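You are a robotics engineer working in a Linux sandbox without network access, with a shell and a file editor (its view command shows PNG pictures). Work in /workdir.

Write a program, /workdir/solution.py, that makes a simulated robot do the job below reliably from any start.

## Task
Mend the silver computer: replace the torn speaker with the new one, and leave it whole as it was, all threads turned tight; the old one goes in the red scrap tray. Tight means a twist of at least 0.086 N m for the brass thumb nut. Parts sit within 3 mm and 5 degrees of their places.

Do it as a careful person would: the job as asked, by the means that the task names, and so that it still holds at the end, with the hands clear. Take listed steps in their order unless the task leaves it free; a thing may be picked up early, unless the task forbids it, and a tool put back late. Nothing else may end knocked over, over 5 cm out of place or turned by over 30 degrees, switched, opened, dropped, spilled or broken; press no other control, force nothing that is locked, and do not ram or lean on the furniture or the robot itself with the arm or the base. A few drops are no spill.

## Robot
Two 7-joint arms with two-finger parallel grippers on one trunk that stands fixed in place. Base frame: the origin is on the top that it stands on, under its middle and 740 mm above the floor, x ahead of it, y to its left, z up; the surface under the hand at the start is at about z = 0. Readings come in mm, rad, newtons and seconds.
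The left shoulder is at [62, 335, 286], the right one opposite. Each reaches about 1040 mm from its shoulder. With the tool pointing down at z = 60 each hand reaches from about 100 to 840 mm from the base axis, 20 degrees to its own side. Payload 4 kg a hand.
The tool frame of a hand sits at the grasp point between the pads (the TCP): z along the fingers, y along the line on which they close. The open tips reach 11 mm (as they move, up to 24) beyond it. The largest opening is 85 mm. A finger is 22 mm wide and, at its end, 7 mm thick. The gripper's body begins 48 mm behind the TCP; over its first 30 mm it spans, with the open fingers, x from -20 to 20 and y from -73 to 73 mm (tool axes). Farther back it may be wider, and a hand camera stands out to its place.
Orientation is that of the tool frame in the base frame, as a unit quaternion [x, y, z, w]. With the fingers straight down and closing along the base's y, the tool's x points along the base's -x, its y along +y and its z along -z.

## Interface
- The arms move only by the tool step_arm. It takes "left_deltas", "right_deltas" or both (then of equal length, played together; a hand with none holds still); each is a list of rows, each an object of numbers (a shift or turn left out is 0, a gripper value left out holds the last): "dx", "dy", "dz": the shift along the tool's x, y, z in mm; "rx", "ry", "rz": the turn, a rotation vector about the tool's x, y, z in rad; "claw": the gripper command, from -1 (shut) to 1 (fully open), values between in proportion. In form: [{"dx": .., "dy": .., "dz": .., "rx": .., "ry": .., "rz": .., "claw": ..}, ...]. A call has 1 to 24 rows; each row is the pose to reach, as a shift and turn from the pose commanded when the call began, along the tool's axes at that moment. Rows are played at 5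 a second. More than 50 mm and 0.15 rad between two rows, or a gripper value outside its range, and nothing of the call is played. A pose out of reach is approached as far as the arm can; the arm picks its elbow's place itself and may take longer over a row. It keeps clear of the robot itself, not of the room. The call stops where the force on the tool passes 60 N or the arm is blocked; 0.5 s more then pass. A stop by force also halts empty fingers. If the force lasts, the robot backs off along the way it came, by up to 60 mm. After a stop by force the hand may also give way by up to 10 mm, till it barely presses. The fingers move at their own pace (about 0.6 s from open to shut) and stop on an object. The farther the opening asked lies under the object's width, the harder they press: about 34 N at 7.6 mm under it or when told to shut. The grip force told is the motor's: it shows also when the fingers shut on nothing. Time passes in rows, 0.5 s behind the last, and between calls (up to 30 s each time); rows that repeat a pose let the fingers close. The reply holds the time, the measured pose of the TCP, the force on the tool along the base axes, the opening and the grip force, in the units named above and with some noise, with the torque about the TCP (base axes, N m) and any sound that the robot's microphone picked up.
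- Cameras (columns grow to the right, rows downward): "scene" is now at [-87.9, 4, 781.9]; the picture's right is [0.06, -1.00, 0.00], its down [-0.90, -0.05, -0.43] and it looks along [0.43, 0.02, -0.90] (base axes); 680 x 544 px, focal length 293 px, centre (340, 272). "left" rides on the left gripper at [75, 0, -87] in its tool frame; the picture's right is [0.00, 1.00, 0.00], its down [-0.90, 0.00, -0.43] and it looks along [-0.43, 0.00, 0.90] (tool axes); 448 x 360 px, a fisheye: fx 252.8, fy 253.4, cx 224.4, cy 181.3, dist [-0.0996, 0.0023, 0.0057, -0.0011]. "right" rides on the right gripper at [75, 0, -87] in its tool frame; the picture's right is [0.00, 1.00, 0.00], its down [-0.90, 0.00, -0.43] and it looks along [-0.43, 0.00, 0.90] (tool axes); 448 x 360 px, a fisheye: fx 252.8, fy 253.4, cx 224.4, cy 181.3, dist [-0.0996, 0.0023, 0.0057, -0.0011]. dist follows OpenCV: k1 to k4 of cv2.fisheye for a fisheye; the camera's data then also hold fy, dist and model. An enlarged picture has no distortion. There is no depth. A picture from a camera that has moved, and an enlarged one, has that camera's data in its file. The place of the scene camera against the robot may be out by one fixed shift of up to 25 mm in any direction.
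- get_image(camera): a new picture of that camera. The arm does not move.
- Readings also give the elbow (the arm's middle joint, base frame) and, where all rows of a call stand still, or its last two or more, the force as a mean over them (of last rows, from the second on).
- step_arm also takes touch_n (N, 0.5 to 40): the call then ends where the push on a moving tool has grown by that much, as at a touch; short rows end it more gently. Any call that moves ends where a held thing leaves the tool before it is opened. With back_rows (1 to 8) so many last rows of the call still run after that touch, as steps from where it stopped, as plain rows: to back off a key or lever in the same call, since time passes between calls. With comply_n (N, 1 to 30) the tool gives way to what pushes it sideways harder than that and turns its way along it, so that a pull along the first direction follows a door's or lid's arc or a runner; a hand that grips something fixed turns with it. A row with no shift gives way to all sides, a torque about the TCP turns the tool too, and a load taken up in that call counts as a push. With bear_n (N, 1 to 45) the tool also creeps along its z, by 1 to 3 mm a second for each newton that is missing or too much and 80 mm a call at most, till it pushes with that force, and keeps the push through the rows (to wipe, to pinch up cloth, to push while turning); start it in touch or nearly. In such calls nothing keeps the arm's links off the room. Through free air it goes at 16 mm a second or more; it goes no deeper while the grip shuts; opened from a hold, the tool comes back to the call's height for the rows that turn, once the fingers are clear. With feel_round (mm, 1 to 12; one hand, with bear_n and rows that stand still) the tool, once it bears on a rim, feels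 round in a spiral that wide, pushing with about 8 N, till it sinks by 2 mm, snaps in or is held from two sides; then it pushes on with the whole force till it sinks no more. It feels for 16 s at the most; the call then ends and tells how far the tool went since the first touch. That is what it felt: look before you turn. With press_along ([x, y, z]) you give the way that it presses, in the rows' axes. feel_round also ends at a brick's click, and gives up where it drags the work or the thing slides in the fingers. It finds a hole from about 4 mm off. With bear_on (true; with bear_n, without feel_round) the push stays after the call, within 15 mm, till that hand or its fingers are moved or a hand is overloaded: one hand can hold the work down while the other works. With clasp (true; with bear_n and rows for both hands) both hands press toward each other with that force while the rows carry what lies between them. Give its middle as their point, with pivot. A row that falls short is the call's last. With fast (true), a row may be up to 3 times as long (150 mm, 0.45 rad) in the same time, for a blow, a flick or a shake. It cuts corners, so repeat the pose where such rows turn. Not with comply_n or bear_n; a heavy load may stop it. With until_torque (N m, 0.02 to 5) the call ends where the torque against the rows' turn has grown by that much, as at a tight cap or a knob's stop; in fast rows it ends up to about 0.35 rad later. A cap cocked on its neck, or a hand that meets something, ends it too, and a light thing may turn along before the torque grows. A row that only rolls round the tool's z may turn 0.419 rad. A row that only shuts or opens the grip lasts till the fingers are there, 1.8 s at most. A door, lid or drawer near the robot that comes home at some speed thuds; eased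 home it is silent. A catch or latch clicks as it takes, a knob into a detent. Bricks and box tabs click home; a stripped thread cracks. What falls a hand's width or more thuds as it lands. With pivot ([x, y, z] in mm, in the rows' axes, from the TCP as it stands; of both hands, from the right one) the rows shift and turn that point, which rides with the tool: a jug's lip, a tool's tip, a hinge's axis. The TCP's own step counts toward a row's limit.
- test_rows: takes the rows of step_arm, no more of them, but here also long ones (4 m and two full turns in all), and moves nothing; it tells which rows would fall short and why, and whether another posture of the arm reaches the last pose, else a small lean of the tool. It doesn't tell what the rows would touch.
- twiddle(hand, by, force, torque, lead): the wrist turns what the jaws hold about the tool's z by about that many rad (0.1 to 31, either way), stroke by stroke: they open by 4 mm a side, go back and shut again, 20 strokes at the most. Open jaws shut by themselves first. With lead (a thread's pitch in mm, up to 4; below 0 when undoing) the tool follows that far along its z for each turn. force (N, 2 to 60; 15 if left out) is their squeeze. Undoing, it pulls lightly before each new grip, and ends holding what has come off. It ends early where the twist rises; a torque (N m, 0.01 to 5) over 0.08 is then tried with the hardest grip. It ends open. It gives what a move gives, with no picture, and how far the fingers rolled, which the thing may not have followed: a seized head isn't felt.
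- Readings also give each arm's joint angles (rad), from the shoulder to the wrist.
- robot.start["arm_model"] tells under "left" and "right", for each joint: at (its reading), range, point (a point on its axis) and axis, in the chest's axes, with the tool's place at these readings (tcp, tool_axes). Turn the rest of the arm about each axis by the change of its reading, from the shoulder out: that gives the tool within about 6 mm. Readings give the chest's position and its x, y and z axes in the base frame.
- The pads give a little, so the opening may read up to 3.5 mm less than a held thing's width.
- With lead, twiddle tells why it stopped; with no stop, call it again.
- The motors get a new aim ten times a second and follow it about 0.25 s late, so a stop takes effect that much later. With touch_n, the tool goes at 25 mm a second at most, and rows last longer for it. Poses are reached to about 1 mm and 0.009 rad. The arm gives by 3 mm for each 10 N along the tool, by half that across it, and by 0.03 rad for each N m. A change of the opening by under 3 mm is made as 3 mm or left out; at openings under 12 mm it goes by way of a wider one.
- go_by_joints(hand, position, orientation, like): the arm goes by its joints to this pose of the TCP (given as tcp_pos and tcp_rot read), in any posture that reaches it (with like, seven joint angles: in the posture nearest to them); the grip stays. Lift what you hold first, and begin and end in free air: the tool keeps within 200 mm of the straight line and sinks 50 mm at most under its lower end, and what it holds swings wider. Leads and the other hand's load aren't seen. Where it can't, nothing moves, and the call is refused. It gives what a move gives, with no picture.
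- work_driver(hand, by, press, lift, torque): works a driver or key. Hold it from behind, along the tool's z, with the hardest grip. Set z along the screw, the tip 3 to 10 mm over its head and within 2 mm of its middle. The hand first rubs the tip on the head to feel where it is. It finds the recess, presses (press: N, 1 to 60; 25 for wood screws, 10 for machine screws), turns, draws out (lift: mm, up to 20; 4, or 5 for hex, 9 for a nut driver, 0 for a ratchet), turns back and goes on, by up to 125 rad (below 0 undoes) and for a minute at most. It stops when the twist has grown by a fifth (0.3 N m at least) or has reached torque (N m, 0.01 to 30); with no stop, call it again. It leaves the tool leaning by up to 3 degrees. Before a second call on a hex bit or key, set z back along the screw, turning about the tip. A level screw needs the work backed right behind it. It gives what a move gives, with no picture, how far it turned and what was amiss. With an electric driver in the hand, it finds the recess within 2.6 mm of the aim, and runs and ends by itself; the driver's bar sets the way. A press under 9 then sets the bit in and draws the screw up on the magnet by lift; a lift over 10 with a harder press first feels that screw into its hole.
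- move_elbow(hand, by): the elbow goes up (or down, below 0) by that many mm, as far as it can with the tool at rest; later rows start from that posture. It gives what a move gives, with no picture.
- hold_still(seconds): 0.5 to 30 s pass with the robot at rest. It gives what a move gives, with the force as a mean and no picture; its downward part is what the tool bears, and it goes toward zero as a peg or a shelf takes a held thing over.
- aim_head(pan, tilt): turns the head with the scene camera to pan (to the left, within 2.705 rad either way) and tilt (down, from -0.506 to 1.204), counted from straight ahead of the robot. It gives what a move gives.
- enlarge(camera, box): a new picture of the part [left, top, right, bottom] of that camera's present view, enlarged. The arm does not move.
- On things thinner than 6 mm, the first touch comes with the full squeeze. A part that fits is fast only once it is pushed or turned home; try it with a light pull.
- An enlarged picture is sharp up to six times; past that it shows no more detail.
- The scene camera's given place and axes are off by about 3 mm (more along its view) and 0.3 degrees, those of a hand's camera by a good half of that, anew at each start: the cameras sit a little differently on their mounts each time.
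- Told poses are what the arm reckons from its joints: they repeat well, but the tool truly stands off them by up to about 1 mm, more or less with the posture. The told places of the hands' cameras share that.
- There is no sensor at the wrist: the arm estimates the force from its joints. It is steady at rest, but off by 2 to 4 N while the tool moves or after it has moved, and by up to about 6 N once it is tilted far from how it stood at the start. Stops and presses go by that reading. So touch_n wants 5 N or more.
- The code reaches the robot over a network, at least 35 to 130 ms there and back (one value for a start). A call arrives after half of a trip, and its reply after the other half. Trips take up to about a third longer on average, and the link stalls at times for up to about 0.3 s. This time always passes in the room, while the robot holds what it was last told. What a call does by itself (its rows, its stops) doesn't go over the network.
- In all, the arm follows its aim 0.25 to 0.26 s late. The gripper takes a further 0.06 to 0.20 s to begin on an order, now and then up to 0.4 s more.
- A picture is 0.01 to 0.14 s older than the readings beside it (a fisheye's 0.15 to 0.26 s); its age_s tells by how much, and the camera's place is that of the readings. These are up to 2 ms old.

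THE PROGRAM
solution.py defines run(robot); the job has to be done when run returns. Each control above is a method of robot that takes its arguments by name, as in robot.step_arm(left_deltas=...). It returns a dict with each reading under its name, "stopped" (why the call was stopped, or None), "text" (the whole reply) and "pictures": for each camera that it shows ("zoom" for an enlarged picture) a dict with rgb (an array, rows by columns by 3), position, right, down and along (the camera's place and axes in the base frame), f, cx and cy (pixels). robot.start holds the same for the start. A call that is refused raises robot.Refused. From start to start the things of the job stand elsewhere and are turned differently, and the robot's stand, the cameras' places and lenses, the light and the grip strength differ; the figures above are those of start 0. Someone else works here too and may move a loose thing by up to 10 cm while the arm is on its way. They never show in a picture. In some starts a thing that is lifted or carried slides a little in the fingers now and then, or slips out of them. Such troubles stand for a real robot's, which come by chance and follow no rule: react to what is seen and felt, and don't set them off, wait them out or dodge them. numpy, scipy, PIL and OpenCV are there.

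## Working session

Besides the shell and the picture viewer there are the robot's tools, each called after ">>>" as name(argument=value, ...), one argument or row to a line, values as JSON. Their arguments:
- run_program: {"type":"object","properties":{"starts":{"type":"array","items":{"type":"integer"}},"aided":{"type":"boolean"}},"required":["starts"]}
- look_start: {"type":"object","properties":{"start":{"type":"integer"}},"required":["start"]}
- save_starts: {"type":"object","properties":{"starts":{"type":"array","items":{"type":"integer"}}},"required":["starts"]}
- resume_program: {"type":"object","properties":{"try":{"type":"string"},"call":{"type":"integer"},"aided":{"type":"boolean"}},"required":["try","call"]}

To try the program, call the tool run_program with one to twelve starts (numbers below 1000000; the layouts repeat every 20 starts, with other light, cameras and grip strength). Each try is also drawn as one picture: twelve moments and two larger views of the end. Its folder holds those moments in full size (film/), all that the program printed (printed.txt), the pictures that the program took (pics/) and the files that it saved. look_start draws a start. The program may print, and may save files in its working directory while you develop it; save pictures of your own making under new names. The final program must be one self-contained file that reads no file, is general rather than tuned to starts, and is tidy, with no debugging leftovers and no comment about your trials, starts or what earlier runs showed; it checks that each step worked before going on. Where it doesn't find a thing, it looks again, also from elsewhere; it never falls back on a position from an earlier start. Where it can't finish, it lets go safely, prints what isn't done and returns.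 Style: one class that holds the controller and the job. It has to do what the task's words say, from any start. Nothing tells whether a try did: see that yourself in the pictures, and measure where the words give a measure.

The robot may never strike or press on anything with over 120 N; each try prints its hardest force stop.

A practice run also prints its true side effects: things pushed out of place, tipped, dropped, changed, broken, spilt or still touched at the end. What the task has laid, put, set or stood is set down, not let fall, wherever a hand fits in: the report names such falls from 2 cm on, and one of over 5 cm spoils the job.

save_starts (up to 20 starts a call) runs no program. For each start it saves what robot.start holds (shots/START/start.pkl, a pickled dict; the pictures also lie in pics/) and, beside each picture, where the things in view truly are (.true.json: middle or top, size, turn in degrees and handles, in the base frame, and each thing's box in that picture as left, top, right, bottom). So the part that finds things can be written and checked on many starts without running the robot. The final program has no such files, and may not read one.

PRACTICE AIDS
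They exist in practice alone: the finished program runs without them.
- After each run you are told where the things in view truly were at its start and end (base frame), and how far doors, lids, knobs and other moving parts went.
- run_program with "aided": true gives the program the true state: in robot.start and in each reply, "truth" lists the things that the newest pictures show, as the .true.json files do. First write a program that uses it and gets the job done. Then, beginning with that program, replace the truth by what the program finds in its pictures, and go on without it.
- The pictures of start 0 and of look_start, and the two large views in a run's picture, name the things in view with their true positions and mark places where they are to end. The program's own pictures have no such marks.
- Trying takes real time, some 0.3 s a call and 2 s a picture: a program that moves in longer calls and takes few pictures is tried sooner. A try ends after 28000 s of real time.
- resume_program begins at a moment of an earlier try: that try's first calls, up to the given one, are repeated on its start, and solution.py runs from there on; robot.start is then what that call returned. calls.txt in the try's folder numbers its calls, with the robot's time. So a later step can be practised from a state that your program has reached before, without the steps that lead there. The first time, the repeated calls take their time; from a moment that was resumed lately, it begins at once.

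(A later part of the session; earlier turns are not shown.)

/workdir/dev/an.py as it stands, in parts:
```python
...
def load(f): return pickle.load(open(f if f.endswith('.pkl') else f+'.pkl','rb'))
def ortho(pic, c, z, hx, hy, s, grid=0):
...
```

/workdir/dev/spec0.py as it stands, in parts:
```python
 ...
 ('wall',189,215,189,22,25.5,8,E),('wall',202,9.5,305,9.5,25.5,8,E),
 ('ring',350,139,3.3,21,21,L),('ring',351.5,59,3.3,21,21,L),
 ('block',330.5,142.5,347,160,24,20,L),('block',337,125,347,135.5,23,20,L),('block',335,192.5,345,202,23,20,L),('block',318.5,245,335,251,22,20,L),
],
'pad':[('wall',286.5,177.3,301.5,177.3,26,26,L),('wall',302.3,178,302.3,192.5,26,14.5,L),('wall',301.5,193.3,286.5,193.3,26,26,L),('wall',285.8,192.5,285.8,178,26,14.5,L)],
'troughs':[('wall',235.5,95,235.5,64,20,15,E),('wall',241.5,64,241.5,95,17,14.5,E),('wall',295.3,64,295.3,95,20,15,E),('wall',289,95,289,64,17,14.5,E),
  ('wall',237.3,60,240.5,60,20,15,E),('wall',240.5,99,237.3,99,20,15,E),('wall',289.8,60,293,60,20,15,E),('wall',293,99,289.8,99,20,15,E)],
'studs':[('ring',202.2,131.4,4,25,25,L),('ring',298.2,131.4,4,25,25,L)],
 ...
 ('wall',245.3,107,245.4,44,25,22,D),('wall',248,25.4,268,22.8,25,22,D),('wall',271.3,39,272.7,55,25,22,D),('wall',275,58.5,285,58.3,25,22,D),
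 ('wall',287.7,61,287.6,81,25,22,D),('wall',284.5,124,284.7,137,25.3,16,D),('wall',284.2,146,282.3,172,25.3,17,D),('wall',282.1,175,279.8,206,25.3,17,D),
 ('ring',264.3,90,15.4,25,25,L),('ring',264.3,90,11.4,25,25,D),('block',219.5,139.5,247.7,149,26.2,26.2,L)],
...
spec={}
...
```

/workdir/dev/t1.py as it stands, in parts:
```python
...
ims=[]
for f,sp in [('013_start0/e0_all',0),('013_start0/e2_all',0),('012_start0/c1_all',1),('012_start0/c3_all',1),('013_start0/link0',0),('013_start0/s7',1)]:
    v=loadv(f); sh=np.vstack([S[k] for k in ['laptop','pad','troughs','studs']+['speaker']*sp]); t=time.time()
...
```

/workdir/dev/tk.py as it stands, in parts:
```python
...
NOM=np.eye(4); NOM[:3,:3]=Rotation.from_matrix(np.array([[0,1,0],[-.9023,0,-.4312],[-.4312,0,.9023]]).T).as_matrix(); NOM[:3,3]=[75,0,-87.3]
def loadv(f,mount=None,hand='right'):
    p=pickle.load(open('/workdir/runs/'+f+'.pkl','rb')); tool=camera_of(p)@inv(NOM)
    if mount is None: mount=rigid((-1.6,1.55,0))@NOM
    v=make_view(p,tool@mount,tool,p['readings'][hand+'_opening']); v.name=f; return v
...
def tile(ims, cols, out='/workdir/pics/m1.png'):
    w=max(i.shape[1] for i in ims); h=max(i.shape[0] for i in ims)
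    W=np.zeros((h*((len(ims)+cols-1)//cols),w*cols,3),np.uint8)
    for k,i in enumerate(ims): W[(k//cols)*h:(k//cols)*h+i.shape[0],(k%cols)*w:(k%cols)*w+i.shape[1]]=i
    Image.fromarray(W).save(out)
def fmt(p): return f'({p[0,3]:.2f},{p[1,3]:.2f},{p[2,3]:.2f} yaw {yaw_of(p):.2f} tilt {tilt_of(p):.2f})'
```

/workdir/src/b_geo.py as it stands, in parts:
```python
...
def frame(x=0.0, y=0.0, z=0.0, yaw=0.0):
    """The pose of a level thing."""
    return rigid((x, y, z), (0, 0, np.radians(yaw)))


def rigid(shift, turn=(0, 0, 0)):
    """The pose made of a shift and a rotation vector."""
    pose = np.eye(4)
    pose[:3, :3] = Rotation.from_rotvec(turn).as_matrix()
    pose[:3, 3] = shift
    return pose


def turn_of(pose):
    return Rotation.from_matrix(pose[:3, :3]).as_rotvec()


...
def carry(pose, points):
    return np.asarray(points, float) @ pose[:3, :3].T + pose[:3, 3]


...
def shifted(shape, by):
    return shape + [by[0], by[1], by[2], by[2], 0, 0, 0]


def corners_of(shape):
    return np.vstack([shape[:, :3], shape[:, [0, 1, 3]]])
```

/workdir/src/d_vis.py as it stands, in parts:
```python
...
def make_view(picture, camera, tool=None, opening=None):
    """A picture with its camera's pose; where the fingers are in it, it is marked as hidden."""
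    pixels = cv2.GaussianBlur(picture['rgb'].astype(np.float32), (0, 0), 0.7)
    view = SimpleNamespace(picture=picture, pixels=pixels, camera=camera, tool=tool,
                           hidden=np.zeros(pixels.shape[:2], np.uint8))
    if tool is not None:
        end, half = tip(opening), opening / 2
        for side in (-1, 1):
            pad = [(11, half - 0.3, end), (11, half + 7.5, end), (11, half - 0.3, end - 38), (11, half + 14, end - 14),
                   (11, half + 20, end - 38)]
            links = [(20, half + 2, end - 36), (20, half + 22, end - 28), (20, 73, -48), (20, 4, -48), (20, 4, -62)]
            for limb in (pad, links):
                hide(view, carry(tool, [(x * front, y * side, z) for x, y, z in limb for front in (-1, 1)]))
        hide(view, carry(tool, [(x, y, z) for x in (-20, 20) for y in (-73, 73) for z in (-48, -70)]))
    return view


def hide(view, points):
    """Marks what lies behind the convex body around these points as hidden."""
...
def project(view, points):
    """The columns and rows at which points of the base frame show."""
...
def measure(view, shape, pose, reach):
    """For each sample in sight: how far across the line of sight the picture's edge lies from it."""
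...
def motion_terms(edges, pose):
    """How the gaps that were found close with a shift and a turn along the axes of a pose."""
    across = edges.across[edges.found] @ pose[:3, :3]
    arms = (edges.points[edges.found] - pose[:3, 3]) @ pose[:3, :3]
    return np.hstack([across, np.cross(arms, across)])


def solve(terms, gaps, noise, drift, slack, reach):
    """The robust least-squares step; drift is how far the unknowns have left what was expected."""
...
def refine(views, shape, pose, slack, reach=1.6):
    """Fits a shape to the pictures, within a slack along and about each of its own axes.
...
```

View /workdir/pics/m1.png

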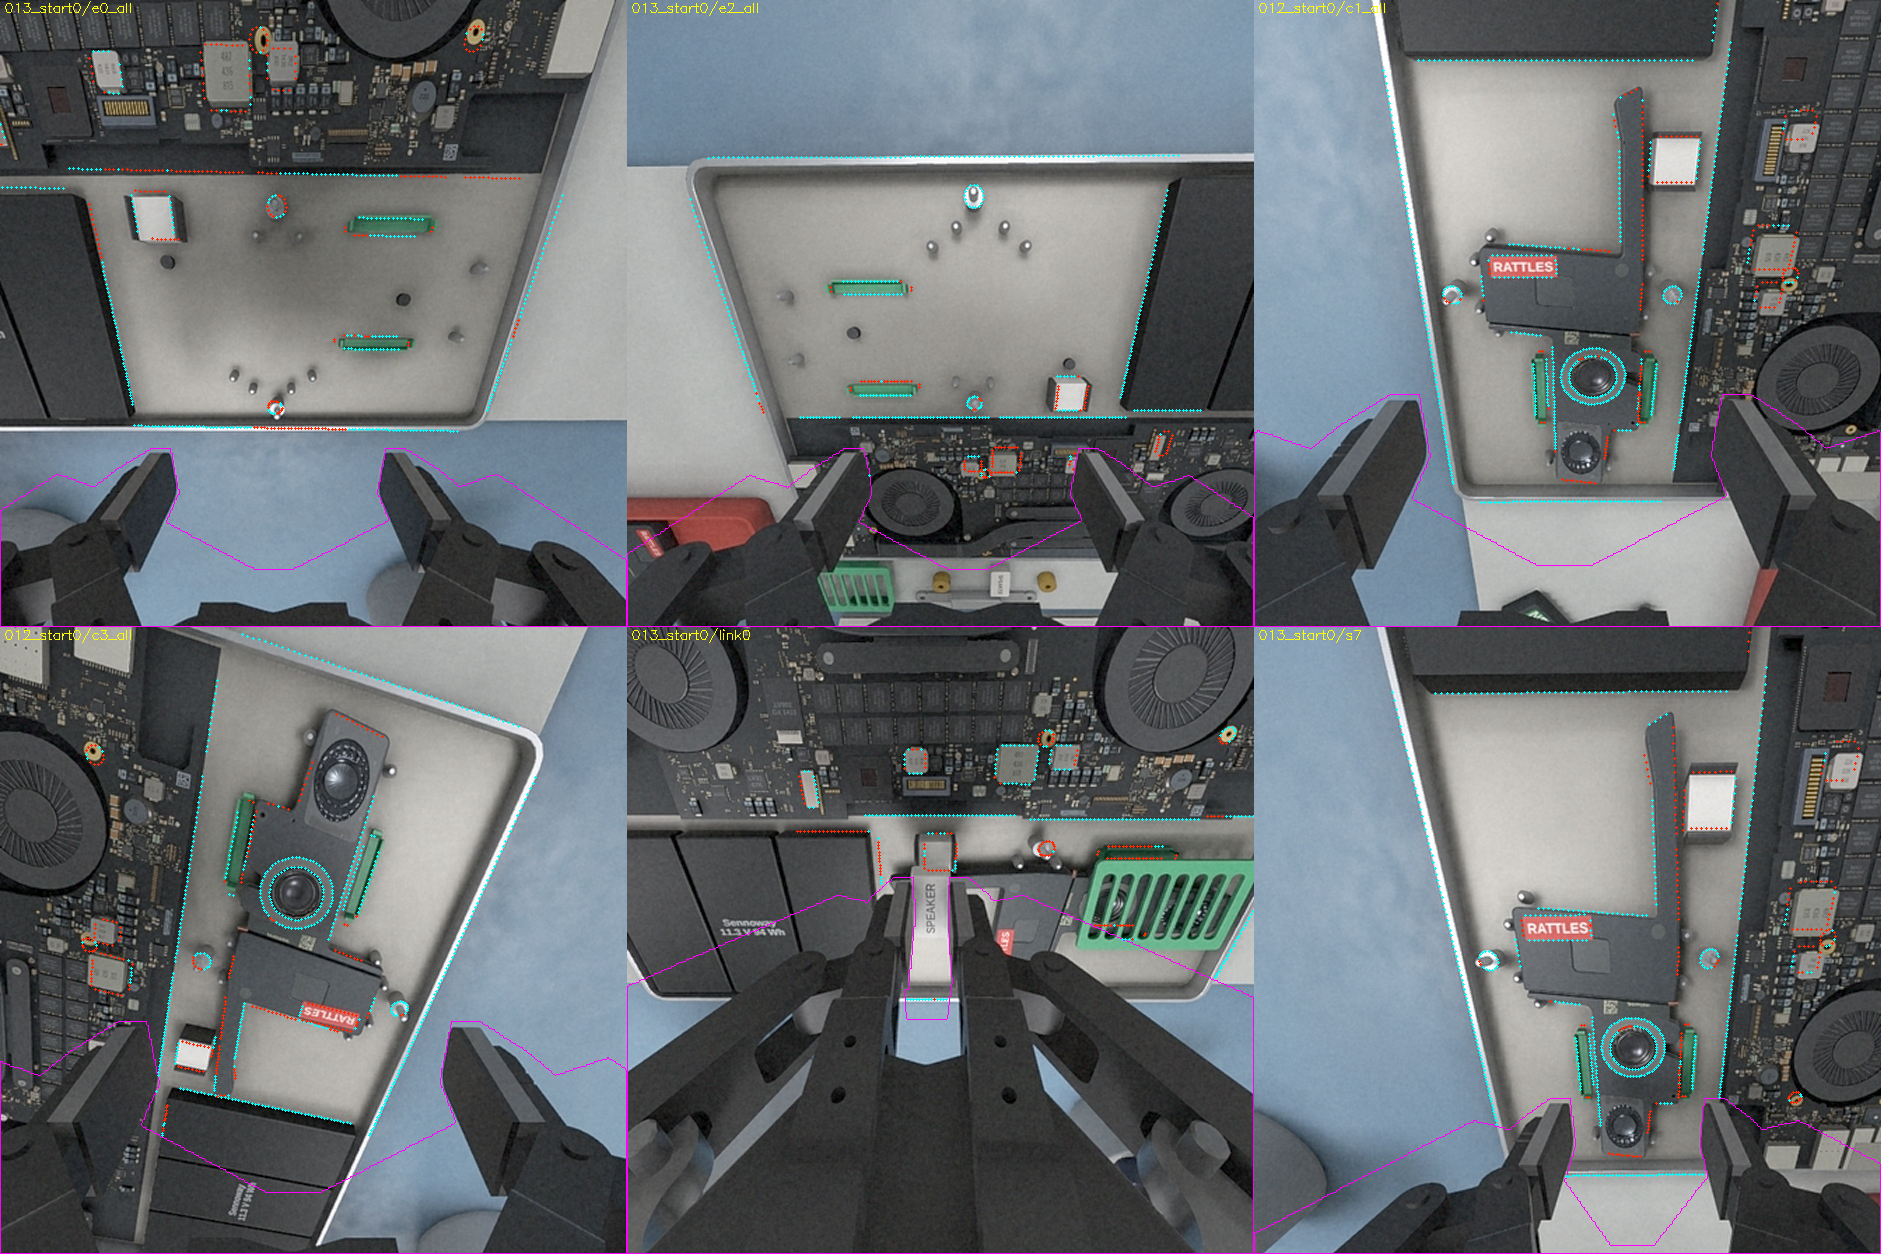

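```bash
cd /workdir; python3 - <<'E'
s=open('src/d_vis.py').read()
s=s.replace("""(11, half + 14, end - 14),
                   (11, half + 20, end - 38)]""","""(11, half + 12, end - 12),
                   (11, half + 16, end - 38)]""")
s=s.replace("links = [(20, half + 2, end - 36), (20, half + 22, end - 28), (20, 73, -48), (20, 4, -48), (20, 4, -62)]","links = [(17, half + 3, end - 42), (14, half + 18, end - 33), (14, 70, -52), (20, min(half + 3, 13), -70)]")
s=s.replace("for y in (-73, 73) for z in (-48, -70)","for y in (-40, 40) for z in (-48, -70)")
open('src/d_vis.py','w').write(s)
E
cat > dev/ba.py <<'E'
from tk import *
from spec0 import spec
import copy
D,L,E=1,-1,0
spec['guard']=[['block',-28.5,-41,28.5,41,29,27,E,3.0]]
for i in range(8):
    y=-32.55+9.3*i
    spec['guard']+=[['wall',17,y+3.45,-17,y+3.45,29,27,E],['wall',-17,y-3.45,17,y-3.45,29,27,E]]
    spec['guard'][-2][1],spec['guard'][-2][3]=-17,17; spec['guard'][-1][1],spec['guard'][-1][3]=17,-17
spec['link']=[['block',-15.8,-7.8,15.8,7.8,33.7,26.2,E,2.0,1.0]]
spec['nut']=[['ring',0,0,7.3,37,28,E,1.0],['ring',0,0,7.3,37,37,E,1.0],['ring',0,0,-2.3,37,37,E,0.7]]
spec['brk']=[['wall',-40,-6.35,-24,-6.35,28,25.5,E],['wall',24,-6.35,40,-6.35,28,25.5,E],['wall',40,6.35,24,6.35,28,25.5,E],['wall',-24,6.35,-40,6.35,28,25.5,E],
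 ['wall',-20,-6.35,20,-6.35,34.5,25.5,E],['wall',20,6.35,-20,6.35,34.5,25.5,E]]
spec['brkends']=[['ring',48,0,7,28,25.5,E,1.5,(-125,125)],['ring',-48,0,7,28,25.5,E,1.5,(55,305)],['ring',48,0,-2.7,28,28,E,1.0],['ring',-48,0,-2.7,28,28,E,1.0]]
place={'guard':[(15.4,-68.9)],'link':[(36.2,53.1)],'nut':[(-48,0),(48,0)]}
sets=[]
for i in range(4):
    for n in ('link','guard','nutA','nutB','brk'): sets.append((f'005_start0/b{i}_{n}','a',['laptop','guard','link','nut','brk']))
    for n in ('all','l','m','r'):
        sets.append((f'012_start0/c{i}_{n}','b',['laptop','pad','troughs','studs','speaker'])); sets.append((f'012_start0/e{i}_{n}','b',['laptop','pad','troughs','studs','speaker']))
for i in range(3):
    for n in ('all','m'): sets.append((f'013_start0/e{i}_{n}','c',['laptop','pad','troughs','studs']))
    for n in ('all','box'): sets.append((f'011_start0/c{i}_{n}','b',['laptop','pad','troughs','studs','speaker']))
    for n in ('link','guard'): sets.append((f'007_start0/b{i}_{n}','a',['laptop','pad','troughs','nut','brk']))
for i in range(2):
    for n in ('brk','stud'): sets.append((f'011_start0/b{i}_{n}','b',['laptop','pad','troughs','brk','brkends']))
sets+=[('013_start0/link0','d',['laptop']),('012_start0/link0','d',['laptop']),('013_start0/guard0','c',['laptop','pad','studs']),('012_start0/k0','b',['laptop','pad'])]
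V=[loadv(f) for f,_,_ in sets]
keys=sorted({tuple(np.round(v.tool[:3].ravel(),0))+(f[:3],) for v,(f,_,_) in zip(V,sets)}); vid=[keys.index(tuple(np.round(v.tool[:3].ravel(),0))+(f[:3],)) for v,(f,_,_) in zip(V,sets)]
lap={'a':frame(250.7,131.3),'b':frame(250.0,131.5),'c':frame(249.8,131.6),'d':frame(250,131.8)}
mount=rigid((-1.6,1.55,0))@NOM; mdrift=np.zeros(6); verr=np.zeros((len(keys),6))
par=[(k,i,j) for k in spec for i,e in enumerate(spec[k]) for j in range(1,6 if e[0]=='ring' else 7)]
par+=[('@'+k,0,j) for k in ('guard','link') for j in (0,1)]
pidx={p:n for n,p in enumerate(par)}; place={k:[list(p) for p in v] for k,v in place.items()}
def get(p): return place[p[0][1:]][0][p[2]] if p[0][0]=='@' else spec[p[0]][p[1]][p[2]]
def put(p,x):
    if p[0][0]=='@': place[p[0][1:]][0][p[2]]=x
    else: spec[p[0]][p[1]][p[2]]=x
x0=np.array([get(p) for p in par],float)
def sig(p):
    k,i,j=p
    if k[0]=='@': return 1
    e=spec[k][i]; xy=j<=(2 if e[0]=='ring' else 4)
    if k in('studs','nut','brkends') and xy: return 0.02
    if k in('guard','link','brk') and xy: return 0.1
    if k=='nut' and j==4: return 0.05
    return 1.0 if xy else 1.5
ps=np.array([sig(p) for p in par]); mk=lambda e: globals()[e[0]](*e[1:])
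NP=len(par); NV=len(keys); N=NP+6+6*NV+3*4
for it,reach in enumerate([1.6,1.6,1.6,1.2,1.2,1.0,0.8,0.8,0.6,0.6,0.6]):
    base={(k,i):mk(e) for k in spec for i,e in enumerate(spec[k])}; der={}
    for (k,i,j) in par:
        if k[0]=='@': continue
        for h in (1e-4,-1e-4):
            e=list(spec[k][i]); e[j]+=h
            if e[0]=='ring' and j>=4 and x0[pidx[k,i,4]]==x0[pidx[k,i,5]]: e[9-j]+=h
            if e[0]!='ring' and j>=5 and x0[pidx[k,i,5]]==x0[pidx[k,i,6]]: e[11-j]+=h
            b=mk(e)
            if b.shape==base[k,i].shape: der[k,i,j]=(b-base[k,i])/h; break
    H=np.zeros((N,N)); g=np.zeros(N); stat={}; vs=[]
    for v,(f,ls,ks),vi in zip(V,sets,vid):
        tool=v.tool@rigid(verr[vi,:3],verr[vi,3:]); v.camera=tool@mount; P=lap[ls]
        hid=v.hidden.copy(); a=b=0
        for k in ks:
          for o in place.get(k,[(0,0)]):
            v.hidden=hid.copy()
            if k in('laptop','pad','troughs','brk'):
                for q in ks:
                    if q in place:
                        for oo in place[q]: hide(v,carry(P,corners_of(shifted(base[q,0],(*oo,0)))))
            for i,e in enumerate(spec[k]):
                sh=shifted(base[k,i],(*o,0)); m=measure(v,sh,P,reach); F=m.found
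                if not m.in_sight.any(): continue
                foot=np.abs(m.points[:,2]-sh[:,3])<np.abs(m.points[:,2]-sh[:,2])
                ok=F&(np.abs(m.gap)<0.1+1.5*m.noise); a+=ok.sum(); b+=m.in_sight.sum()
                for ft in (0,1):
                    s=stat.setdefault((k,i,ft),[0,0,[]]); s[0]+=(m.in_sight&(foot==ft)).sum(); s[1]+=(ok&(foot==ft)).sum(); s[2]+=list(m.gap[F&(foot==ft)])
                if not F.any(): continue
                J=np.zeros((F.sum(),N)); ac=m.across[F]@P[:3,:3]
                for j in range(1,6 if e[0]=='ring' else 7):
                    d=der[k,i,j][F]; flat=(base[k,i][:,2]==base[k,i][:,3]).all()
                    if flat and j==(5 if e[0]=='ring' else 6): continue
                    J[:,pidx[k,i,j]]=ac[:,0]*d[:,0]+ac[:,1]*d[:,1]+ac[:,2]*np.where(foot[F],d[:,3],d[:,2])
                if k in('guard','link'): J[:,pidx['@'+k,0,0]]=ac[:,0]; J[:,pidx['@'+k,0,1]]=ac[:,1]
                J[:,NP:NP+6]=-motion_terms(m,v.camera); J[:,NP+6+6*vi:NP+12+6*vi]=-motion_terms(m,tool)
                li=NP+6+6*NV+3*'abcd'.index(ls); J[:,li:li+3]=motion_terms(m,P)[:,[0,1,5]]
                w=min(1,8/F.sum())/m.noise[F]**2/(1+(m.gap[F]/(m.noise[F]+reach/3))**2)**2
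                nz=np.flatnonzero(np.abs(J).sum(0)); Jn=J[:,nz]; H[np.ix_(nz,nz)]+=Jn.T*w@Jn; g[nz]+=Jn.T*w@m.gap[F]
        v.hidden=hid; vs.append(round(a/max(b,1),2))
    x=np.array([get(p) for p in par],float)
    S=np.r_[ps,[3]*3,[.006]*3,np.tile([.4,.4,.4,.001,.001,.001],NV),np.tile([2,2,.01],4)]
    dr=np.r_[x-x0,mdrift,verr.ravel(),np.zeros(12)]
    st=np.linalg.solve(H+np.diag(1/S**2),g-dr/S**2)
    for p,val in zip(par,x+st[:NP]): put(p,val)
    for k in spec:
        for i,e in enumerate(spec[k]):
            t=4 if e[0]=='ring' else 5
            if x0[pidx[k,i,t]]==x0[pidx[k,i,t+1]]: e[t+1]=e[t]
    mount=mount@rigid(st[NP:NP+3],st[NP+3:NP+6]); mdrift+=st[NP:NP+6]; verr+=st[NP+6:NP+6+6*NV].reshape(-1,6)
    for n,c in enumerate('abcd'): q=st[NP+6+6*NV+3*n:][:3]; lap[c]=lap[c]@frame(q[0],q[1],0,np.degrees(q[2]))
    print(it,np.mean(vs).round(3),np.abs(st[:NP]).max().round(2))
print('mount',(mount[:3,3]-NOM[:3,3]).round(2),np.degrees(turn_of(inv(NOM)@mount)).round(3),{c:fmt(p) for c,p in lap.items()},place)
print('verr',verr.std(0).round(4),verr.mean(0).round(3)); print([(s[0],q) for s,q in zip(sets,vs) if q<0.7])
for k in spec:
    for i,e in enumerate(spec[k]):
        if k=='guard' and i>4: continue
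        t=''
        for ft in (0,1):
            s=stat.get((k,i,ft))
            if s and s[0]: t+=f"  {'top foot'.split()[ft]} n={s[0]} ok={s[1]/s[0]:.2f} sd={np.std(s[2]) if s[2] else 0:.2f}"
        print(k,e[0],', '.join(f'{c:.1f}' for c in e[1:6 if e[0]=='ring' else 7]),t)
pickle.dump((spec,mount,lap,place),open('/workdir/dev/ba.pkl','wb'))
E
time python3 dev/ba.py
```

```text
Traceback (most recent call last):
  File "/workdir/dev/ba.py", line 81, in <module>
    d=der[k,i,j][F]; flat=(base[k,i][:,2]==base[k,i][:,3]).all()
      ~~~^^^^^^^
KeyError: ('laptop', 5, 1)

real	0m0.909s
user	0m0.648s
sys	0m0.388s
```

```bash
cd /workdir; python3 - <<'E'
s=open('dev/ba.py').read()
s=s.replace("x0=np.array([get(p) for p in par],float)\n","x0=np.array([get(p) for p in par],float)\nfor p in par:\n    if p[2]<3: put(p,get(p)+np.random.uniform(-.01,.01))\n")
open('dev/ba.py','w').write(s)
E
time python3 dev/ba.py
```

```text
0 0.55 5.55
1 0.839 3.06
2 0.867 3.27
3 0.892 1.66
4 0.892 1.72
5 0.897 1.73
6 0.903 1.71
7 0.902 1.75
8 0.906 1.75
9 0.905 1.7
10 0.906 1.61
mount [-1.93  1.77  0.86] [ 0.096 -0.063 -0.053] {'a': '(250.86,131.41,0.00 yaw 0.06 tilt 0.00)', 'b': '(249.91,131.61,0.00 yaw 0.08 tilt 0.00)', 'c': '(249.69,131.53,0.00 yaw 0.19 tilt 0.00)', 'd': '(248.91,132.10,0.00 yaw -0.74 tilt 0.00)'} {'guard': [[np.float64(14.978949648732469), np.float64(-68.59401499192381)]], 'link': [[np.float64(35.96530682399429), np.float64(52.85769593982979)]], 'nut': [[-48, 0], [48, 0]]}
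verr [0.3647 0.4151 0.3904 0.0007 0.0006 0.0015] [-0.  0.  0.  0.  0. -0.]
[('012_start0/e1_all', np.float64(0.6)), ('012_start0/e3_all', np.float64(0.47)), ('013_start0/e0_all', np.float64(0.61)), ('011_start0/b1_brk', np.float64(0.64))]
laptop wall 62.0, 93.6, 62.0, 14.6, 14.5, 14.5   top n=1409 ok=0.99 sd=0.19
laptop wall 62.0, 9.6, 62.0, -76.4, 17.4, 14.3   top n=174 ok=0.99 sd=0.18  foot n=1306 ok=0.95 sd=0.20
laptop wall 61.9, -83.4, 61.9, -109.4, 14.7, 14.7   top n=321 ok=0.95 sd=0.19
laptop wall -53.2, 86.9, 49.8, 86.9, 24.0, 14.3   foot n=1186 ok=0.86 sd=0.40
laptop wall 53.5, 90.6, 53.5, 130.6, 23.5, 15.1   top n=262 ok=0.85 sd=0.34  foot n=52 ok=0.65 sd=0.40
laptop wall -61.7, 83.6, -61.8, -109.4, 24.4, 9.0   top n=1950 ok=0.95 sd=0.24  foot n=96 ok=1.00 sd=0.05
laptop wall -48.2, -121.5, 54.8, -121.6, 24.8, 8.0   top n=1021 ok=0.81 sd=0.44
laptop ring 99.2, 7.9, 3.4, 22.1, 22.1   top n=235 ok=0.34 sd=0.53
laptop ring 101.1, -73.3, 3.1, 22.4, 22.4   top n=172 ok=0.81 sd=0.28
laptop block 80.8, 9.5, 97.2, 29.8, 21.9, 19.7   top n=319 ok=0.38 sd=0.53  foot n=314 ok=0.33 sd=0.57
laptop block 84.2, -7.6, 97.8, 5.6, 18.8, 24.3   top n=251 ok=0.29 sd=0.65  foot n=195 ok=0.64 sd=0.42
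laptop block 85.3, 60.3, 95.7, 70.5, 24.6, 19.2   top n=98 ok=0.62 sd=0.49  foot n=118 ok=0.42 sd=0.61
laptop block 68.0, 112.8, 84.6, 119.0, 22.3, 19.0   top n=76 ok=0.09 sd=0.58  foot n=93 ok=0.32 sd=0.45
pad wall 36.3, 44.9, 51.3, 44.9, 25.6, 25.6   top n=275 ok=0.89 sd=0.25
pad wall 52.0, 46.6, 52.0, 61.1, 25.4, 14.7   top n=219 ok=1.00 sd=0.21  foot n=28 ok=0.71 sd=0.07
pad wall 51.3, 60.9, 36.3, 60.9, 25.3, 25.3   top n=227 ok=0.83 sd=0.34
pad wall 35.9, 61.1, 36.1, 46.6, 25.7, 16.6   top n=45 ok=1.00 sd=0.08  foot n=225 ok=0.65 sd=0.43
troughs wall -15.0, -36.4, -15.0, -67.4, 19.0, 15.2   top n=389 ok=0.96 sd=0.17  foot n=157 ok=0.97 sd=0.25
troughs wall -9.0, -67.4, -9.0, -36.4, 12.8, 15.0   top n=159 ok=0.99 sd=0.24  foot n=391 ok=0.89 sd=0.32
troughs wall 45.0, -67.4, 45.0, -36.4, 18.8, 13.5   top n=455 ok=1.00 sd=0.17  foot n=64 ok=0.98 sd=0.19
troughs wall 38.0, -36.4, 38.6, -67.4, 9.3, 19.3   top n=80 ok=0.66 sd=0.44  foot n=447 ok=0.59 sd=0.44
troughs wall -12.8, -70.7, -9.7, -71.0, 18.8, 14.8   top n=52 ok=0.46 sd=0.67  foot n=4 ok=1.00 sd=0.13
troughs wall -9.7, -34.1, -12.9, -34.0, 19.6, 14.1   top n=6 ok=0.67 sd=0.06  foot n=76 ok=0.84 sd=0.28
troughs wall 39.6, -71.6, 42.8, -71.2, 17.9, 14.6   top n=54 ok=0.56 sd=0.57  foot n=4 ok=0.50 sd=0.31
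troughs wall 42.8, -32.7, 39.6, -32.5, 18.7, 12.2   top n=6 ok=0.50 sd=0.49  foot n=72 ok=0.31 sd=0.62
studs ring -48.0, 0.0, 4.0, 24.8, 24.8   top n=484 ok=0.87 sd=0.31
studs ring 48.0, -0.0, 4.0, 24.9, 24.9   top n=512 ok=0.85 sd=0.31
speaker wall 28.1, 77.6, 20.7, 74.3, 24.7, 17.0   top n=73 ok=0.75 sd=0.39
speaker wall 20.5, 70.7, 23.0, 60.7, 24.8, 18.2   top n=15 ok=1.00 sd=0.08  foot n=94 ok=0.95 sd=0.25
speaker wall 23.3, 57.6, 25.4, 20.6, 25.0, 18.1   top n=87 ok=1.00 sd=0.06  foot n=466 ok=0.92 sd=0.24
speaker wall 21.7, 16.2, -24.2, 20.1, 24.7, 17.2   top n=544 ok=0.90 sd=0.30  foot n=115 ok=1.00 sd=0.17
speaker wall -34.4, 9.6, -34.4, -3.4, 25.2, 16.6   top n=123 ok=0.93 sd=0.19  foot n=30 ok=0.90 sd=0.27
speaker wall -24.3, -18.0, -9.2, -20.0, 23.7, 21.1   top n=182 ok=0.85 sd=0.33  foot n=39 ok=0.90 sd=0.15
speaker wall -4.8, -24.4, -4.9, -87.4, 24.0, 19.6   top n=544 ok=0.90 sd=0.21  foot n=195 ok=0.96 sd=0.28
speaker wall -2.3, -106.8, 17.7, -109.5, 24.0, 22.0   top n=149 ok=0.62 sd=0.31
speaker wall 22.0, -92.4, 22.9, -76.4, 24.0, 21.4   top n=120 ok=0.42 sd=0.33  foot n=24 ok=0.33 sd=0.15
speaker wall 24.9, -72.3, 34.8, -73.4, 23.9, 20.7   top n=85 ok=0.74 sd=0.41  foot n=10 ok=0.90 sd=0.07
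speaker wall 39.5, -70.4, 39.6, -50.4, 18.8, 28.9   top n=190 ok=0.71 sd=0.40  foot n=30 ok=0.23 sd=0.60
speaker wall 34.4, -7.4, 34.5, 5.6, 25.1, 17.9   top n=154 ok=0.56 sd=0.20  foot n=33 ok=0.79 sd=0.19
speaker wall 34.0, 14.6, 32.4, 40.6, 25.2, 19.7   top n=312 ok=0.71 sd=0.28  foot n=65 ok=0.69 sd=0.34
speaker wall 32.0, 43.6, 29.9, 74.6, 25.4, 19.4   top n=315 ok=0.74 sd=0.28  foot n=54 ok=0.56 sd=0.26
speaker ring 14.2, -41.3, 15.2, 24.9, 24.9   top n=1750 ok=0.92 sd=0.28
speaker ring 14.2, -41.3, 11.6, 24.9, 24.9   top n=1361 ok=0.94 sd=0.27
speaker block -30.2, 7.9, -2.2, 17.0, 25.4, 25.4   top n=911 ok=0.93 sd=0.29
guard block -28.4, -41.1, 28.4, 40.6, 28.6, 29.1   top n=419 ok=1.00 sd=0.09  foot n=212 ok=0.99 sd=0.08
guard wall -17.0, -29.1, 17.0, -29.1, 28.4, 27.0   top n=51 ok=1.00 sd=0.04
guard wall 17.0, -36.0, -17.0, -36.0, 29.0, 26.3   foot n=51 ok=1.00 sd=0.04
guard wall -17.0, -19.8, 17.0, -19.8, 28.4, 27.0   top n=68 ok=1.00 sd=0.04
guard wall 17.0, -26.7, -17.0, -26.7, 29.0, 26.3   foot n=51 ok=1.00 sd=0.04
link block -15.8, -7.9, 15.8, 7.9, 33.5, 25.2   top n=172 ok=1.00 sd=0.08  foot n=203 ok=0.94 sd=0.16
nut ring -0.0, 0.0, 7.6, 37.0, 28.0   top n=259 ok=0.98 sd=0.10  foot n=290 ok=0.95 sd=0.14
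nut ring -0.0, -0.0, 7.5, 37.0, 37.0   top n=511 ok=0.97 sd=0.11
nut ring -0.0, 0.0, -2.3, 37.0, 37.0   top n=177 ok=1.00 sd=0.04
brk wall -40.0, -6.3, -24.0, -6.3, 27.6, 27.2   top n=71 ok=0.94 sd=0.13  foot n=24 ok=1.00 sd=0.01
brk wall 24.0, -6.4, 40.0, -6.4, 27.6, 28.1   top n=70 ok=0.97 sd=0.15  foot n=24 ok=1.00 sd=0.07
brk wall 40.0, 6.5, 24.0, 6.5, 27.9, 27.5   top n=70 ok=0.91 sd=0.18  foot n=16 ok=0.94 sd=0.10
brk wall -24.0, 6.5, -40.0, 6.4, 27.9, 26.8   top n=71 ok=0.94 sd=0.15  foot n=16 ok=1.00 sd=0.03
brk wall -20.0, -6.2, 20.0, -6.3, 33.0, 20.2   top n=100 ok=0.96 sd=0.11  foot n=40 ok=0.82 sd=0.22
brk wall 20.0, 6.3, -20.0, 6.3, 33.6, 32.4   top n=100 ok=0.92 sd=0.18  foot n=20 ok=1.00 sd=0.03
brkends ring 48.0, 0.0, 6.6, 29.2, 24.9   top n=53 ok=0.60 sd=0.33  foot n=4 ok=0.50 sd=0.53
brkends ring -48.0, -0.0, 6.9, 29.5, 25.4   top n=55 ok=0.98 sd=0.21  foot n=5 ok=0.60 sd=0.39
brkends ring 48.0, -0.0, -2.1, 29.1, 29.1   top n=39 ok=0.77 sd=0.29
brkends ring -48.0, 0.0, -2.5, 29.5, 29.5   top n=48 ok=0.85 sd=0.24
real	0m15.532s
user	0m15.374s
sys	0m0.332s
```

```bash
cd /workdir; python3 - <<'E'
s=open('dev/spec0.py').read()
s=s.replace(" ('ring',350,139,3.3,21,21,L),('ring',351.5,59,3.3,21,21,L),\n","")
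s=s[:s.index(" ('block',330.5")]+s[s.index("],\n'pad'"):]
s=s.replace("('wall',241.5,64,241.5,95,17,14.5,E)","('wall',241.2,64,241.2,95,14.5,14.5,E)").replace("('wall',289,95,289,64,17,14.5,E),\n  ('wall',237.3,60,240.5,60,20,15,E),('wall',240.5,99,237.3,99,20,15,E),('wall',289.8,60,293,60,20,15,E),('wall',293,99,289.8,99,20,15,E)","")
s=s.replace("177.3","176.3").replace("193.3","192.3").replace("192.5","191.5").replace("302.3,178","302.2,177").replace("285.8,178","286.2,177").replace("285.8,191.5","286.2,191.5")
s=s.replace("('wall',287.7,61,287.6,81,25,22,D)","('wall',287.7,61,287.6,81,24,20,D)")
open('dev/spec0.py','w').write(s)
s=open('dev/ba.py').read()
s=s.replace("mount=rigid((-1.6,1.55,0))@NOM","mount=rigid((-1.9,1.75,0.8))@NOM").replace("[1.6,1.6,1.6,1.2,1.2,1.0,0.8,0.8,0.6,0.6,0.6]","[3,3,2.5,2.5,2,1.6,1.2,1.2,1.0,0.8,0.8,0.6,0.6,0.6]")
s=s.replace("    for p,val in zip(par,x+st[:NP]): put(p,val)","    if it>2:\n        for p,val in zip(par,x+st[:NP]): put(p,val)").replace("S=np.r_[ps,","S=np.r_[ps*(1 if it>2 else .01),").replace("return 1.0 if xy else 1.5","return 0.6 if xy else 1.0")
s=s.replace("if k=='guard' and i>4","if k in('nut','link') or k=='guard' and i>0")
open('dev/ba.py','w').write(s)
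E
time python3 dev/ba.py | tail -n +14
```

```text
13 0.933 1.28
mount [-2.02  1.85  0.93] [ 0.109 -0.091 -0.043] {'a': '(250.83,131.60,0.00 yaw 0.04 tilt 0.00)', 'b': '(249.93,131.60,0.00 yaw 0.06 tilt 0.00)', 'c': '(249.71,131.50,0.00 yaw 0.19 tilt 0.00)', 'd': '(248.80,132.06,0.00 yaw -0.73 tilt 0.00)'} {'guard': [[np.float64(14.980048709084565), np.float64(-68.64955847309108)]], 'link': [[np.float64(35.96106073605341), np.float64(52.837272280296524)]], 'nut': [[-48, 0], [48, 0]]}
verr [0.2602 0.4041 0.3851 0.0007 0.0006 0.0015] [-0.  0.  0.  0.  0.  0.]
[('012_start0/e1_all', np.float64(0.62)), ('012_start0/e3_all', np.float64(0.48)), ('013_start0/e0_all', np.float64(0.67)), ('011_start0/b1_stud', np.float64(0.62))]
laptop wall 62.0, 93.6, 62.0, 14.6, 14.4, 14.4   top n=1409 ok=0.99 sd=0.20
laptop wall 62.1, 9.6, 62.0, -76.4, 17.5, 14.2   top n=174 ok=0.99 sd=0.18  foot n=1305 ok=0.96 sd=0.21
laptop wall 61.9, -83.4, 61.9, -109.4, 14.7, 14.7   top n=321 ok=0.95 sd=0.21
laptop wall -53.2, 87.0, 49.8, 86.9, 24.0, 14.3   foot n=1160 ok=0.85 sd=0.35
laptop wall 53.5, 90.6, 53.4, 130.6, 23.5, 14.9   top n=262 ok=0.83 sd=0.36  foot n=52 ok=0.65 sd=0.35
laptop wall -61.7, 83.6, -61.9, -109.4, 24.3, 8.5   top n=1977 ok=0.95 sd=0.24  foot n=96 ok=0.94 sd=0.07
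laptop wall -48.2, -121.5, 54.8, -121.5, 24.9, 8.0   top n=1021 ok=0.81 sd=0.45
pad wall 36.3, 44.9, 51.3, 44.9, 25.6, 25.6   top n=275 ok=0.89 sd=0.24
pad wall 52.0, 45.6, 52.0, 60.1, 25.4, 14.6   top n=221 ok=1.00 sd=0.21  foot n=28 ok=0.79 sd=0.09
pad wall 51.3, 60.9, 36.3, 60.9, 25.3, 25.3   top n=227 ok=0.81 sd=0.36
pad wall 35.9, 60.1, 36.1, 45.6, 25.4, 17.6   top n=46 ok=1.00 sd=0.06  foot n=225 ok=0.71 sd=0.42
troughs wall -15.1, -36.4, -15.1, -67.4, 18.9, 18.4   top n=389 ok=1.00 sd=0.17  foot n=155 ok=1.00 sd=0.16
troughs wall -10.2, -67.4, -9.0, -36.4, 14.2, 14.2   top n=551 ok=0.80 sd=0.38
troughs wall 45.0, -67.4, 45.0, -36.4, 18.9, 13.6   top n=454 ok=1.00 sd=0.17  foot n=64 ok=0.78 sd=0.27
studs ring -48.0, 0.0, 4.0, 24.8, 24.8   top n=484 ok=0.87 sd=0.31
studs ring 48.0, -0.0, 4.0, 24.8, 24.8   top n=512 ok=0.86 sd=0.31
speaker wall 28.1, 77.6, 20.7, 74.3, 24.7, 17.0   top n=73 ok=0.75 sd=0.40
speaker wall 20.5, 70.7, 23.0, 60.7, 24.7, 18.1   top n=15 ok=1.00 sd=0.08  foot n=94 ok=0.95 sd=0.26
speaker wall 23.3, 57.6, 25.4, 20.6, 24.8, 18.1   top n=87 ok=1.00 sd=0.07  foot n=466 ok=0.92 sd=0.24
speaker wall 21.7, 16.2, -24.2, 20.1, 24.8, 17.2   top n=544 ok=0.90 sd=0.31  foot n=115 ok=1.00 sd=0.17
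speaker wall -34.5, 9.6, -34.5, -3.4, 25.2, 16.7   top n=123 ok=0.93 sd=0.22  foot n=30 ok=0.90 sd=0.27
speaker wall -24.3, -18.0, -9.2, -20.0, 23.7, 21.1   top n=182 ok=0.85 sd=0.33  foot n=39 ok=0.90 sd=0.15
speaker wall -4.8, -24.4, -5.0, -87.4, 24.0, 19.8   top n=544 ok=0.90 sd=0.21  foot n=195 ok=0.94 sd=0.29
speaker wall -2.3, -106.7, 17.7, -109.5, 24.0, 22.0   top n=149 ok=0.62 sd=0.28
speaker wall 21.9, -92.4, 22.8, -76.4, 24.1, 21.3   top n=120 ok=0.42 sd=0.31  foot n=24 ok=0.33 sd=0.14
speaker wall 24.9, -72.3, 34.8, -73.4, 23.9, 21.3   top n=85 ok=0.74 sd=0.41  foot n=10 ok=0.90 sd=0.07
speaker wall 39.1, -70.4, 39.2, -50.4, 20.5, 23.8   top n=189 ok=0.64 sd=0.41  foot n=30 ok=0.07 sd=0.79
speaker wall 34.4, -7.4, 34.5, 5.6, 25.1, 17.5   top n=154 ok=0.56 sd=0.21  foot n=33 ok=0.79 sd=0.19
speaker wall 33.9, 14.6, 32.4, 40.6, 25.2, 19.5   top n=312 ok=0.71 sd=0.28  foot n=65 ok=0.69 sd=0.36
speaker wall 32.0, 43.6, 29.9, 74.6, 25.4, 19.1   top n=315 ok=0.74 sd=0.28  foot n=55 ok=0.56 sd=0.27
speaker ring 14.1, -41.3, 15.2, 24.9, 24.9   top n=1750 ok=0.92 sd=0.28
speaker ring 14.1, -41.3, 11.6, 24.9, 24.9   top n=1334 ok=0.94 sd=0.27
speaker block -30.2, 7.9, -2.2, 17.0, 25.4, 25.4   top n=911 ok=0.93 sd=0.29
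guard block -28.4, -41.1, 28.4, 40.6, 28.5, 28.9   top n=419 ok=1.00 sd=0.08  foot n=212 ok=0.99 sd=0.08
brk wall -40.0, -6.3, -24.0, -6.3, 27.7, 26.8   top n=71 ok=0.92 sd=0.13  foot n=24 ok=1.00 sd=0.01
brk wall 24.0, -6.4, 40.0, -6.4, 27.8, 27.8   top n=70 ok=0.94 sd=0.10  foot n=24 ok=1.00 sd=0.06
brk wall 40.0, 6.5, 24.0, 6.5, 27.7, 27.4   top n=70 ok=0.94 sd=0.15  foot n=16 ok=0.94 sd=0.10
brk wall -24.0, 6.4, -40.0, 6.4, 27.7, 26.8   top n=71 ok=0.94 sd=0.14  foot n=16 ok=1.00 sd=0.03
brk wall -20.0, -6.1, 20.0, -6.1, 33.8, 32.5   top n=100 ok=0.97 sd=0.10  foot n=40 ok=1.00 sd=0.04
brk wall 20.0, 6.3, -20.0, 6.4, 33.1, 24.6   top n=100 ok=0.96 sd=0.16  foot n=20 ok=0.60 sd=0.12
brkends ring 48.0, 0.0, 6.9, 28.7, 25.4   top n=56 ok=0.75 sd=0.22  foot n=4 ok=0.50 sd=0.53
brkends ring -48.0, -0.0, 6.9, 28.2, 25.5   top n=55 ok=0.98 sd=0.19  foot n=5 ok=0.80 sd=0.30
brkends ring 48.0, 0.0, -2.2, 29.3, 29.3   top n=42 ok=0.79 sd=0.31
brkends ring -48.0, -0.0, -2.5, 28.2, 28.2   top n=48 ok=0.83 sd=0.26
real	0m17.775s
user	0m17.721s
sys	0m0.228s
```

```bash
cd /workdir; rm -f pics/m1.png; cat > dev/v4.py <<'E'
from an import *
ims=[]
for s,z in ((17,0),(17,-740),(18,0)):
    p=pickle.load(open(f'shots/{s}/start.pkl','rb'))['pictures']['scene']
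    ims.append(ortho(p,(350,-250),z,550,450,0.6,100))
tile(ims,3,'pics/m1.png')
E
python3 dev/v4.py; cat > dev/t2.py <<'E'
from tk import *
spec,mount,lap,place=pickle.load(open('/workdir/dev/ba.pkl','rb'))
mk=lambda es:np.vstack([globals()[e[0]](*e[1:]) for e in es])
for i in range(4):
    out=[]
    for f in (f'b{i}',f'b{i}_guard'):
        v=loadv('005_start0/'+f,mount); r=refine([v],mk(spec['guard']),lap['a']@frame(*place['guard'][0]),(3,3,.01,1e-4,1e-4,.05),2.5); out.append(project(v,carry(r.pose,[0,0,28])) if 0 else r.pose)
    v=loadv(f'005_start0/b{i}',mount); print(project(v,carry(out[0],[0,0,28]))-project(v,carry(out[1],[0,0,28])),r.match)
E
python3 dev/t2.py
```

```text
[-0.03794541 -0.14742452] 1.0
[-0.56107644 -0.19202167] 1.0
[-0.23802511 -0.03263393] 0.9974874371859297
[-1.57750544 -0.02933188] 1.0
```

View /workdir/pics/m1.png

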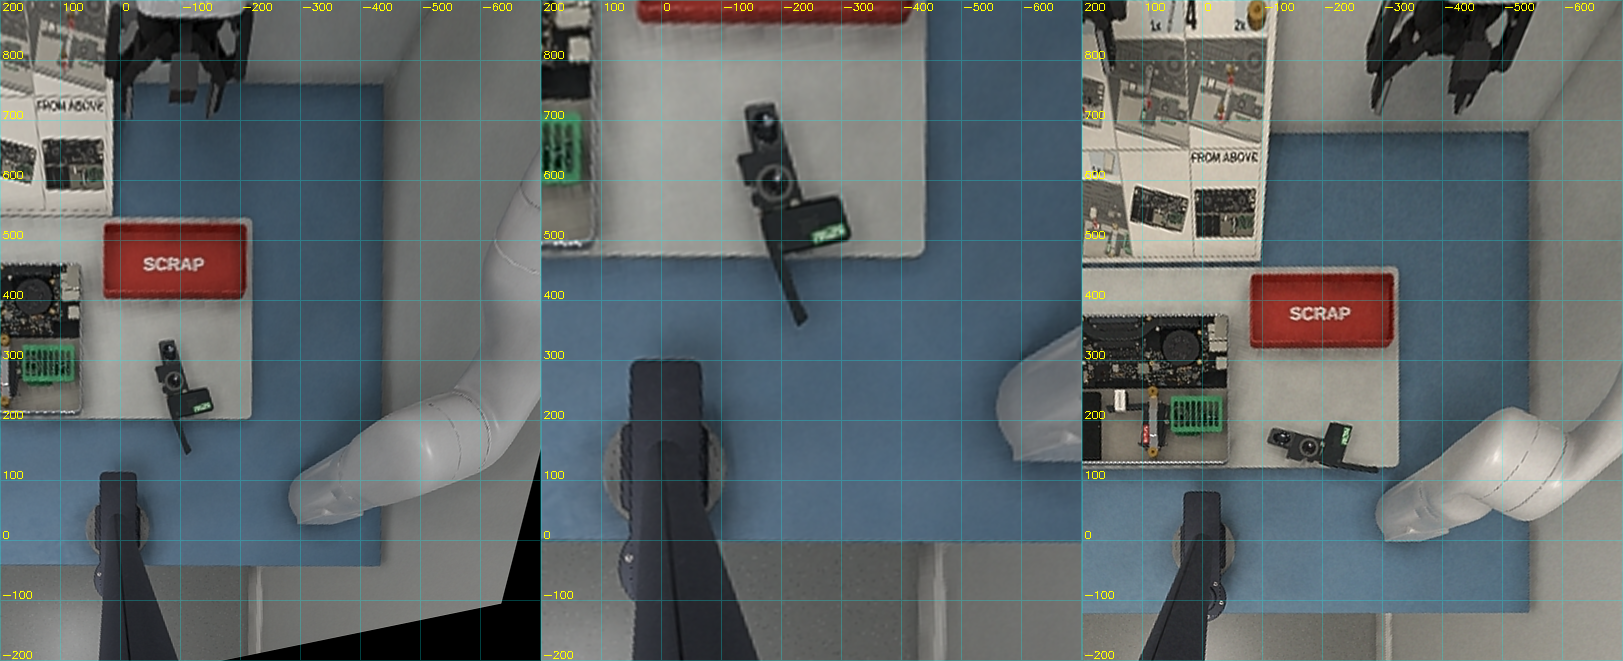

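```bash
cd /workdir; cat > dev/t3.py <<'E'
import pickle,glob,numpy as np
seen=set()
for f in sorted(glob.glob('runs/01[0-3]*/*.pkl')):
    p=pickle.load(open(f,'rb'))
    if not isinstance(p,dict) or 'readings' not in p: continue
    r=p['readings']; t=np.array(r['right_tcp_pos']); e=np.array(r['right_elbow']); k=tuple((t/25).round())+tuple((e/25).round())
    if k in seen: continue
    seen.add(k); d=t[:2]-[60,-335]; d/=np.linalg.norm(d); side=d[0]*(e[1]+335)-d[1]*(e[0]-60)
    print(f[5:-4].ljust(24),t.round(),e.round(),'swing',round(side),'j3',r['right_joint angles'][2],'j7',r['right_joint angles'][6])
E
python3 dev/t3.py | awk 'NR%2==1' | head -40; python3 - <<'E'
import pickle
s=pickle.load(open('/workdir/shots/17/start.pkl','rb')); print(s['arm_model']['right'])
E
```

```text
010_start1/n0            [ 330. -151.  200.] [ 187. -371.  685.] swing -101 j3 -1.035 j7 2.178
010_start1/v1            [211. 130. 150.] [ 258. -143.  606.] swing -129 j3 -0.787 j7 1.421
010_start18/v0           [190.  78. 150.] [ 161. -162.  658.] swing -45 j3 -0.284 j7 -1.41
010_start2/n0            [ 330. -150.  202.] [ 242. -413.  656.] swing -167 j3 -1.346 j7 1.911
010_start2/v1            [261. 130. 150.] [ 311. -157.  576.] swing -160 j3 -0.965 j7 1.414
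010_start3/v0            [241. 181. 150.] [116. -66. 609.] swing 36 j3 0.271 j7 -1.082
010_start4/n0            [ 330. -150.  201.] [ 137. -310.  699.] swing -23 j3 -0.293 j7 2.475
010_start4/v1            [212. 180. 150.] [184. -94. 612.] swing -51 j3 -0.298 j7 1.691
010_start5/v0            [241.  80. 151.] [ 171. -158.  653.] swing -31 j3 -0.183 j7 -1.244
011_start0/b0_brk        [270. 130. 101.] [116. -63. 606.] swing 61 j3 0.4 j7 2.276
011_start0/brk_0         [251. 131.  52.] [  2.  17. 516.] swing 187 j3 1.038 j7 -0.405
011_start0/brk_2         [495. 130.  94.] [234. -13. 502.] swing 93 j3 0.681 j7 1.087
011_start0/c1_all        [250. 100. 130.] [ 53. -67. 614.] swing 114 j3 0.754 j7 0.892
011_start0/nut_held202   [470.  99.  84.] [232. -43. 542.] swing 75 j3 0.499 j7 1.054
011_start0/nut_park298   [470. 190.  84.] [221.  13. 469.] swing 87 j3 0.714 j7 0.965
012_start0/c1_all        [254. 116. 111.] [ 50. -47. 597.] swing 123 j3 0.771 j7 0.922
012_start0/e1_all        [200. 130.  90.] [ 90. -71. 617.] swing 48 j3 0.323 j7 -1.025
012_start0/e3_all        [305. 129.  90.] [ 280. -126.  580.] swing -97 j3 -0.541 j7 1.689
012_start0/k0            [251. 132.  72.] [112. -52. 598.] swing 59 j3 0.365 j7 -0.899
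012_start0/n0            [202. 130.  74.] [ 263. -107.  579.] swing -127 j3 -0.689 j7 2.295
012_start0/s0            [279. 161.  72.] [ 75.  -4. 551.] swing 120 j3 0.721 j7 -2.196
012_start0/s3            [462. -96.  69.] [231. -97. 592.] swing 117 j3 0.682 j7 -1.52
012_start0/s6            [279. 162.  90.] [ 71. -11. 561.] swing 121 j3 0.737 j7 -2.215
013_start0/e1_all        [250.  69.  90.] [ 129. -101.  632.] swing 37 j3 0.267 j7 0.66
013_start0/guard0        [265.  81.  68.] [145. -84. 616.] swing 35 j3 0.234 j7 0.667
013_start0/s0            [265.  73.  78.] [ 72. -51. 601.] swing 117 j3 0.702 j7 1.03
013_start0/s3            [ 446. -184.   71.] [ 242. -146.  618.] swing 109 j3 0.665 j7 1.78
013_start0/s5            [265.  73.  72.] [139. -90. 622.] swing 40 j3 0.262 j7 0.682
013_start0/s7            [266.  72.  86.] [135. -97. 628.] swing 40 j3 0.271 j7 0.668
{'at': [0.37507, 0.48939, -0.36233, 1.44356, 0.17698, 1.24058, 2.38569], 'range': [[-3.05433, 3.05433], [-2.19911, 2.19911], [-3.05433, 3.05433], [0.03491, 2.53073], [-3.05433, 3.05433], [-2.04204, 2.04204], [-3.05433, 3.05433]], 'point': [[60.0, -330.0, -128.3], [62.0, -335.0, 0.0], [156.3, -304.7, 185.7], [244.3, -263.6, 372.5], [383.8, -123.6, 306.0], [456.6, -54.7, 271.7], [456.5, -54.6, 104.2]], 'axis': [[0.0, 0.0, 1.0], [-0.3663, 0.9305, 0.0], [-0.4374, -0.1722, -0.8826], [-0.6336, 0.7555, 0.1666], [-0.6885, -0.6489, 0.324], [-0.6859, 0.7277, 0.0], [-0.0002, -0.0002, 1.0]], 'slides': [False, False, False, False, False, False, False], 'tcp': [456.5, -54.6, -37.8], 'tool_axes': [[-1.0, 0.0, -0.0002], [0.0, 1.0, 0.0002], [0.0002, 0.0002, -1.0]]}
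```

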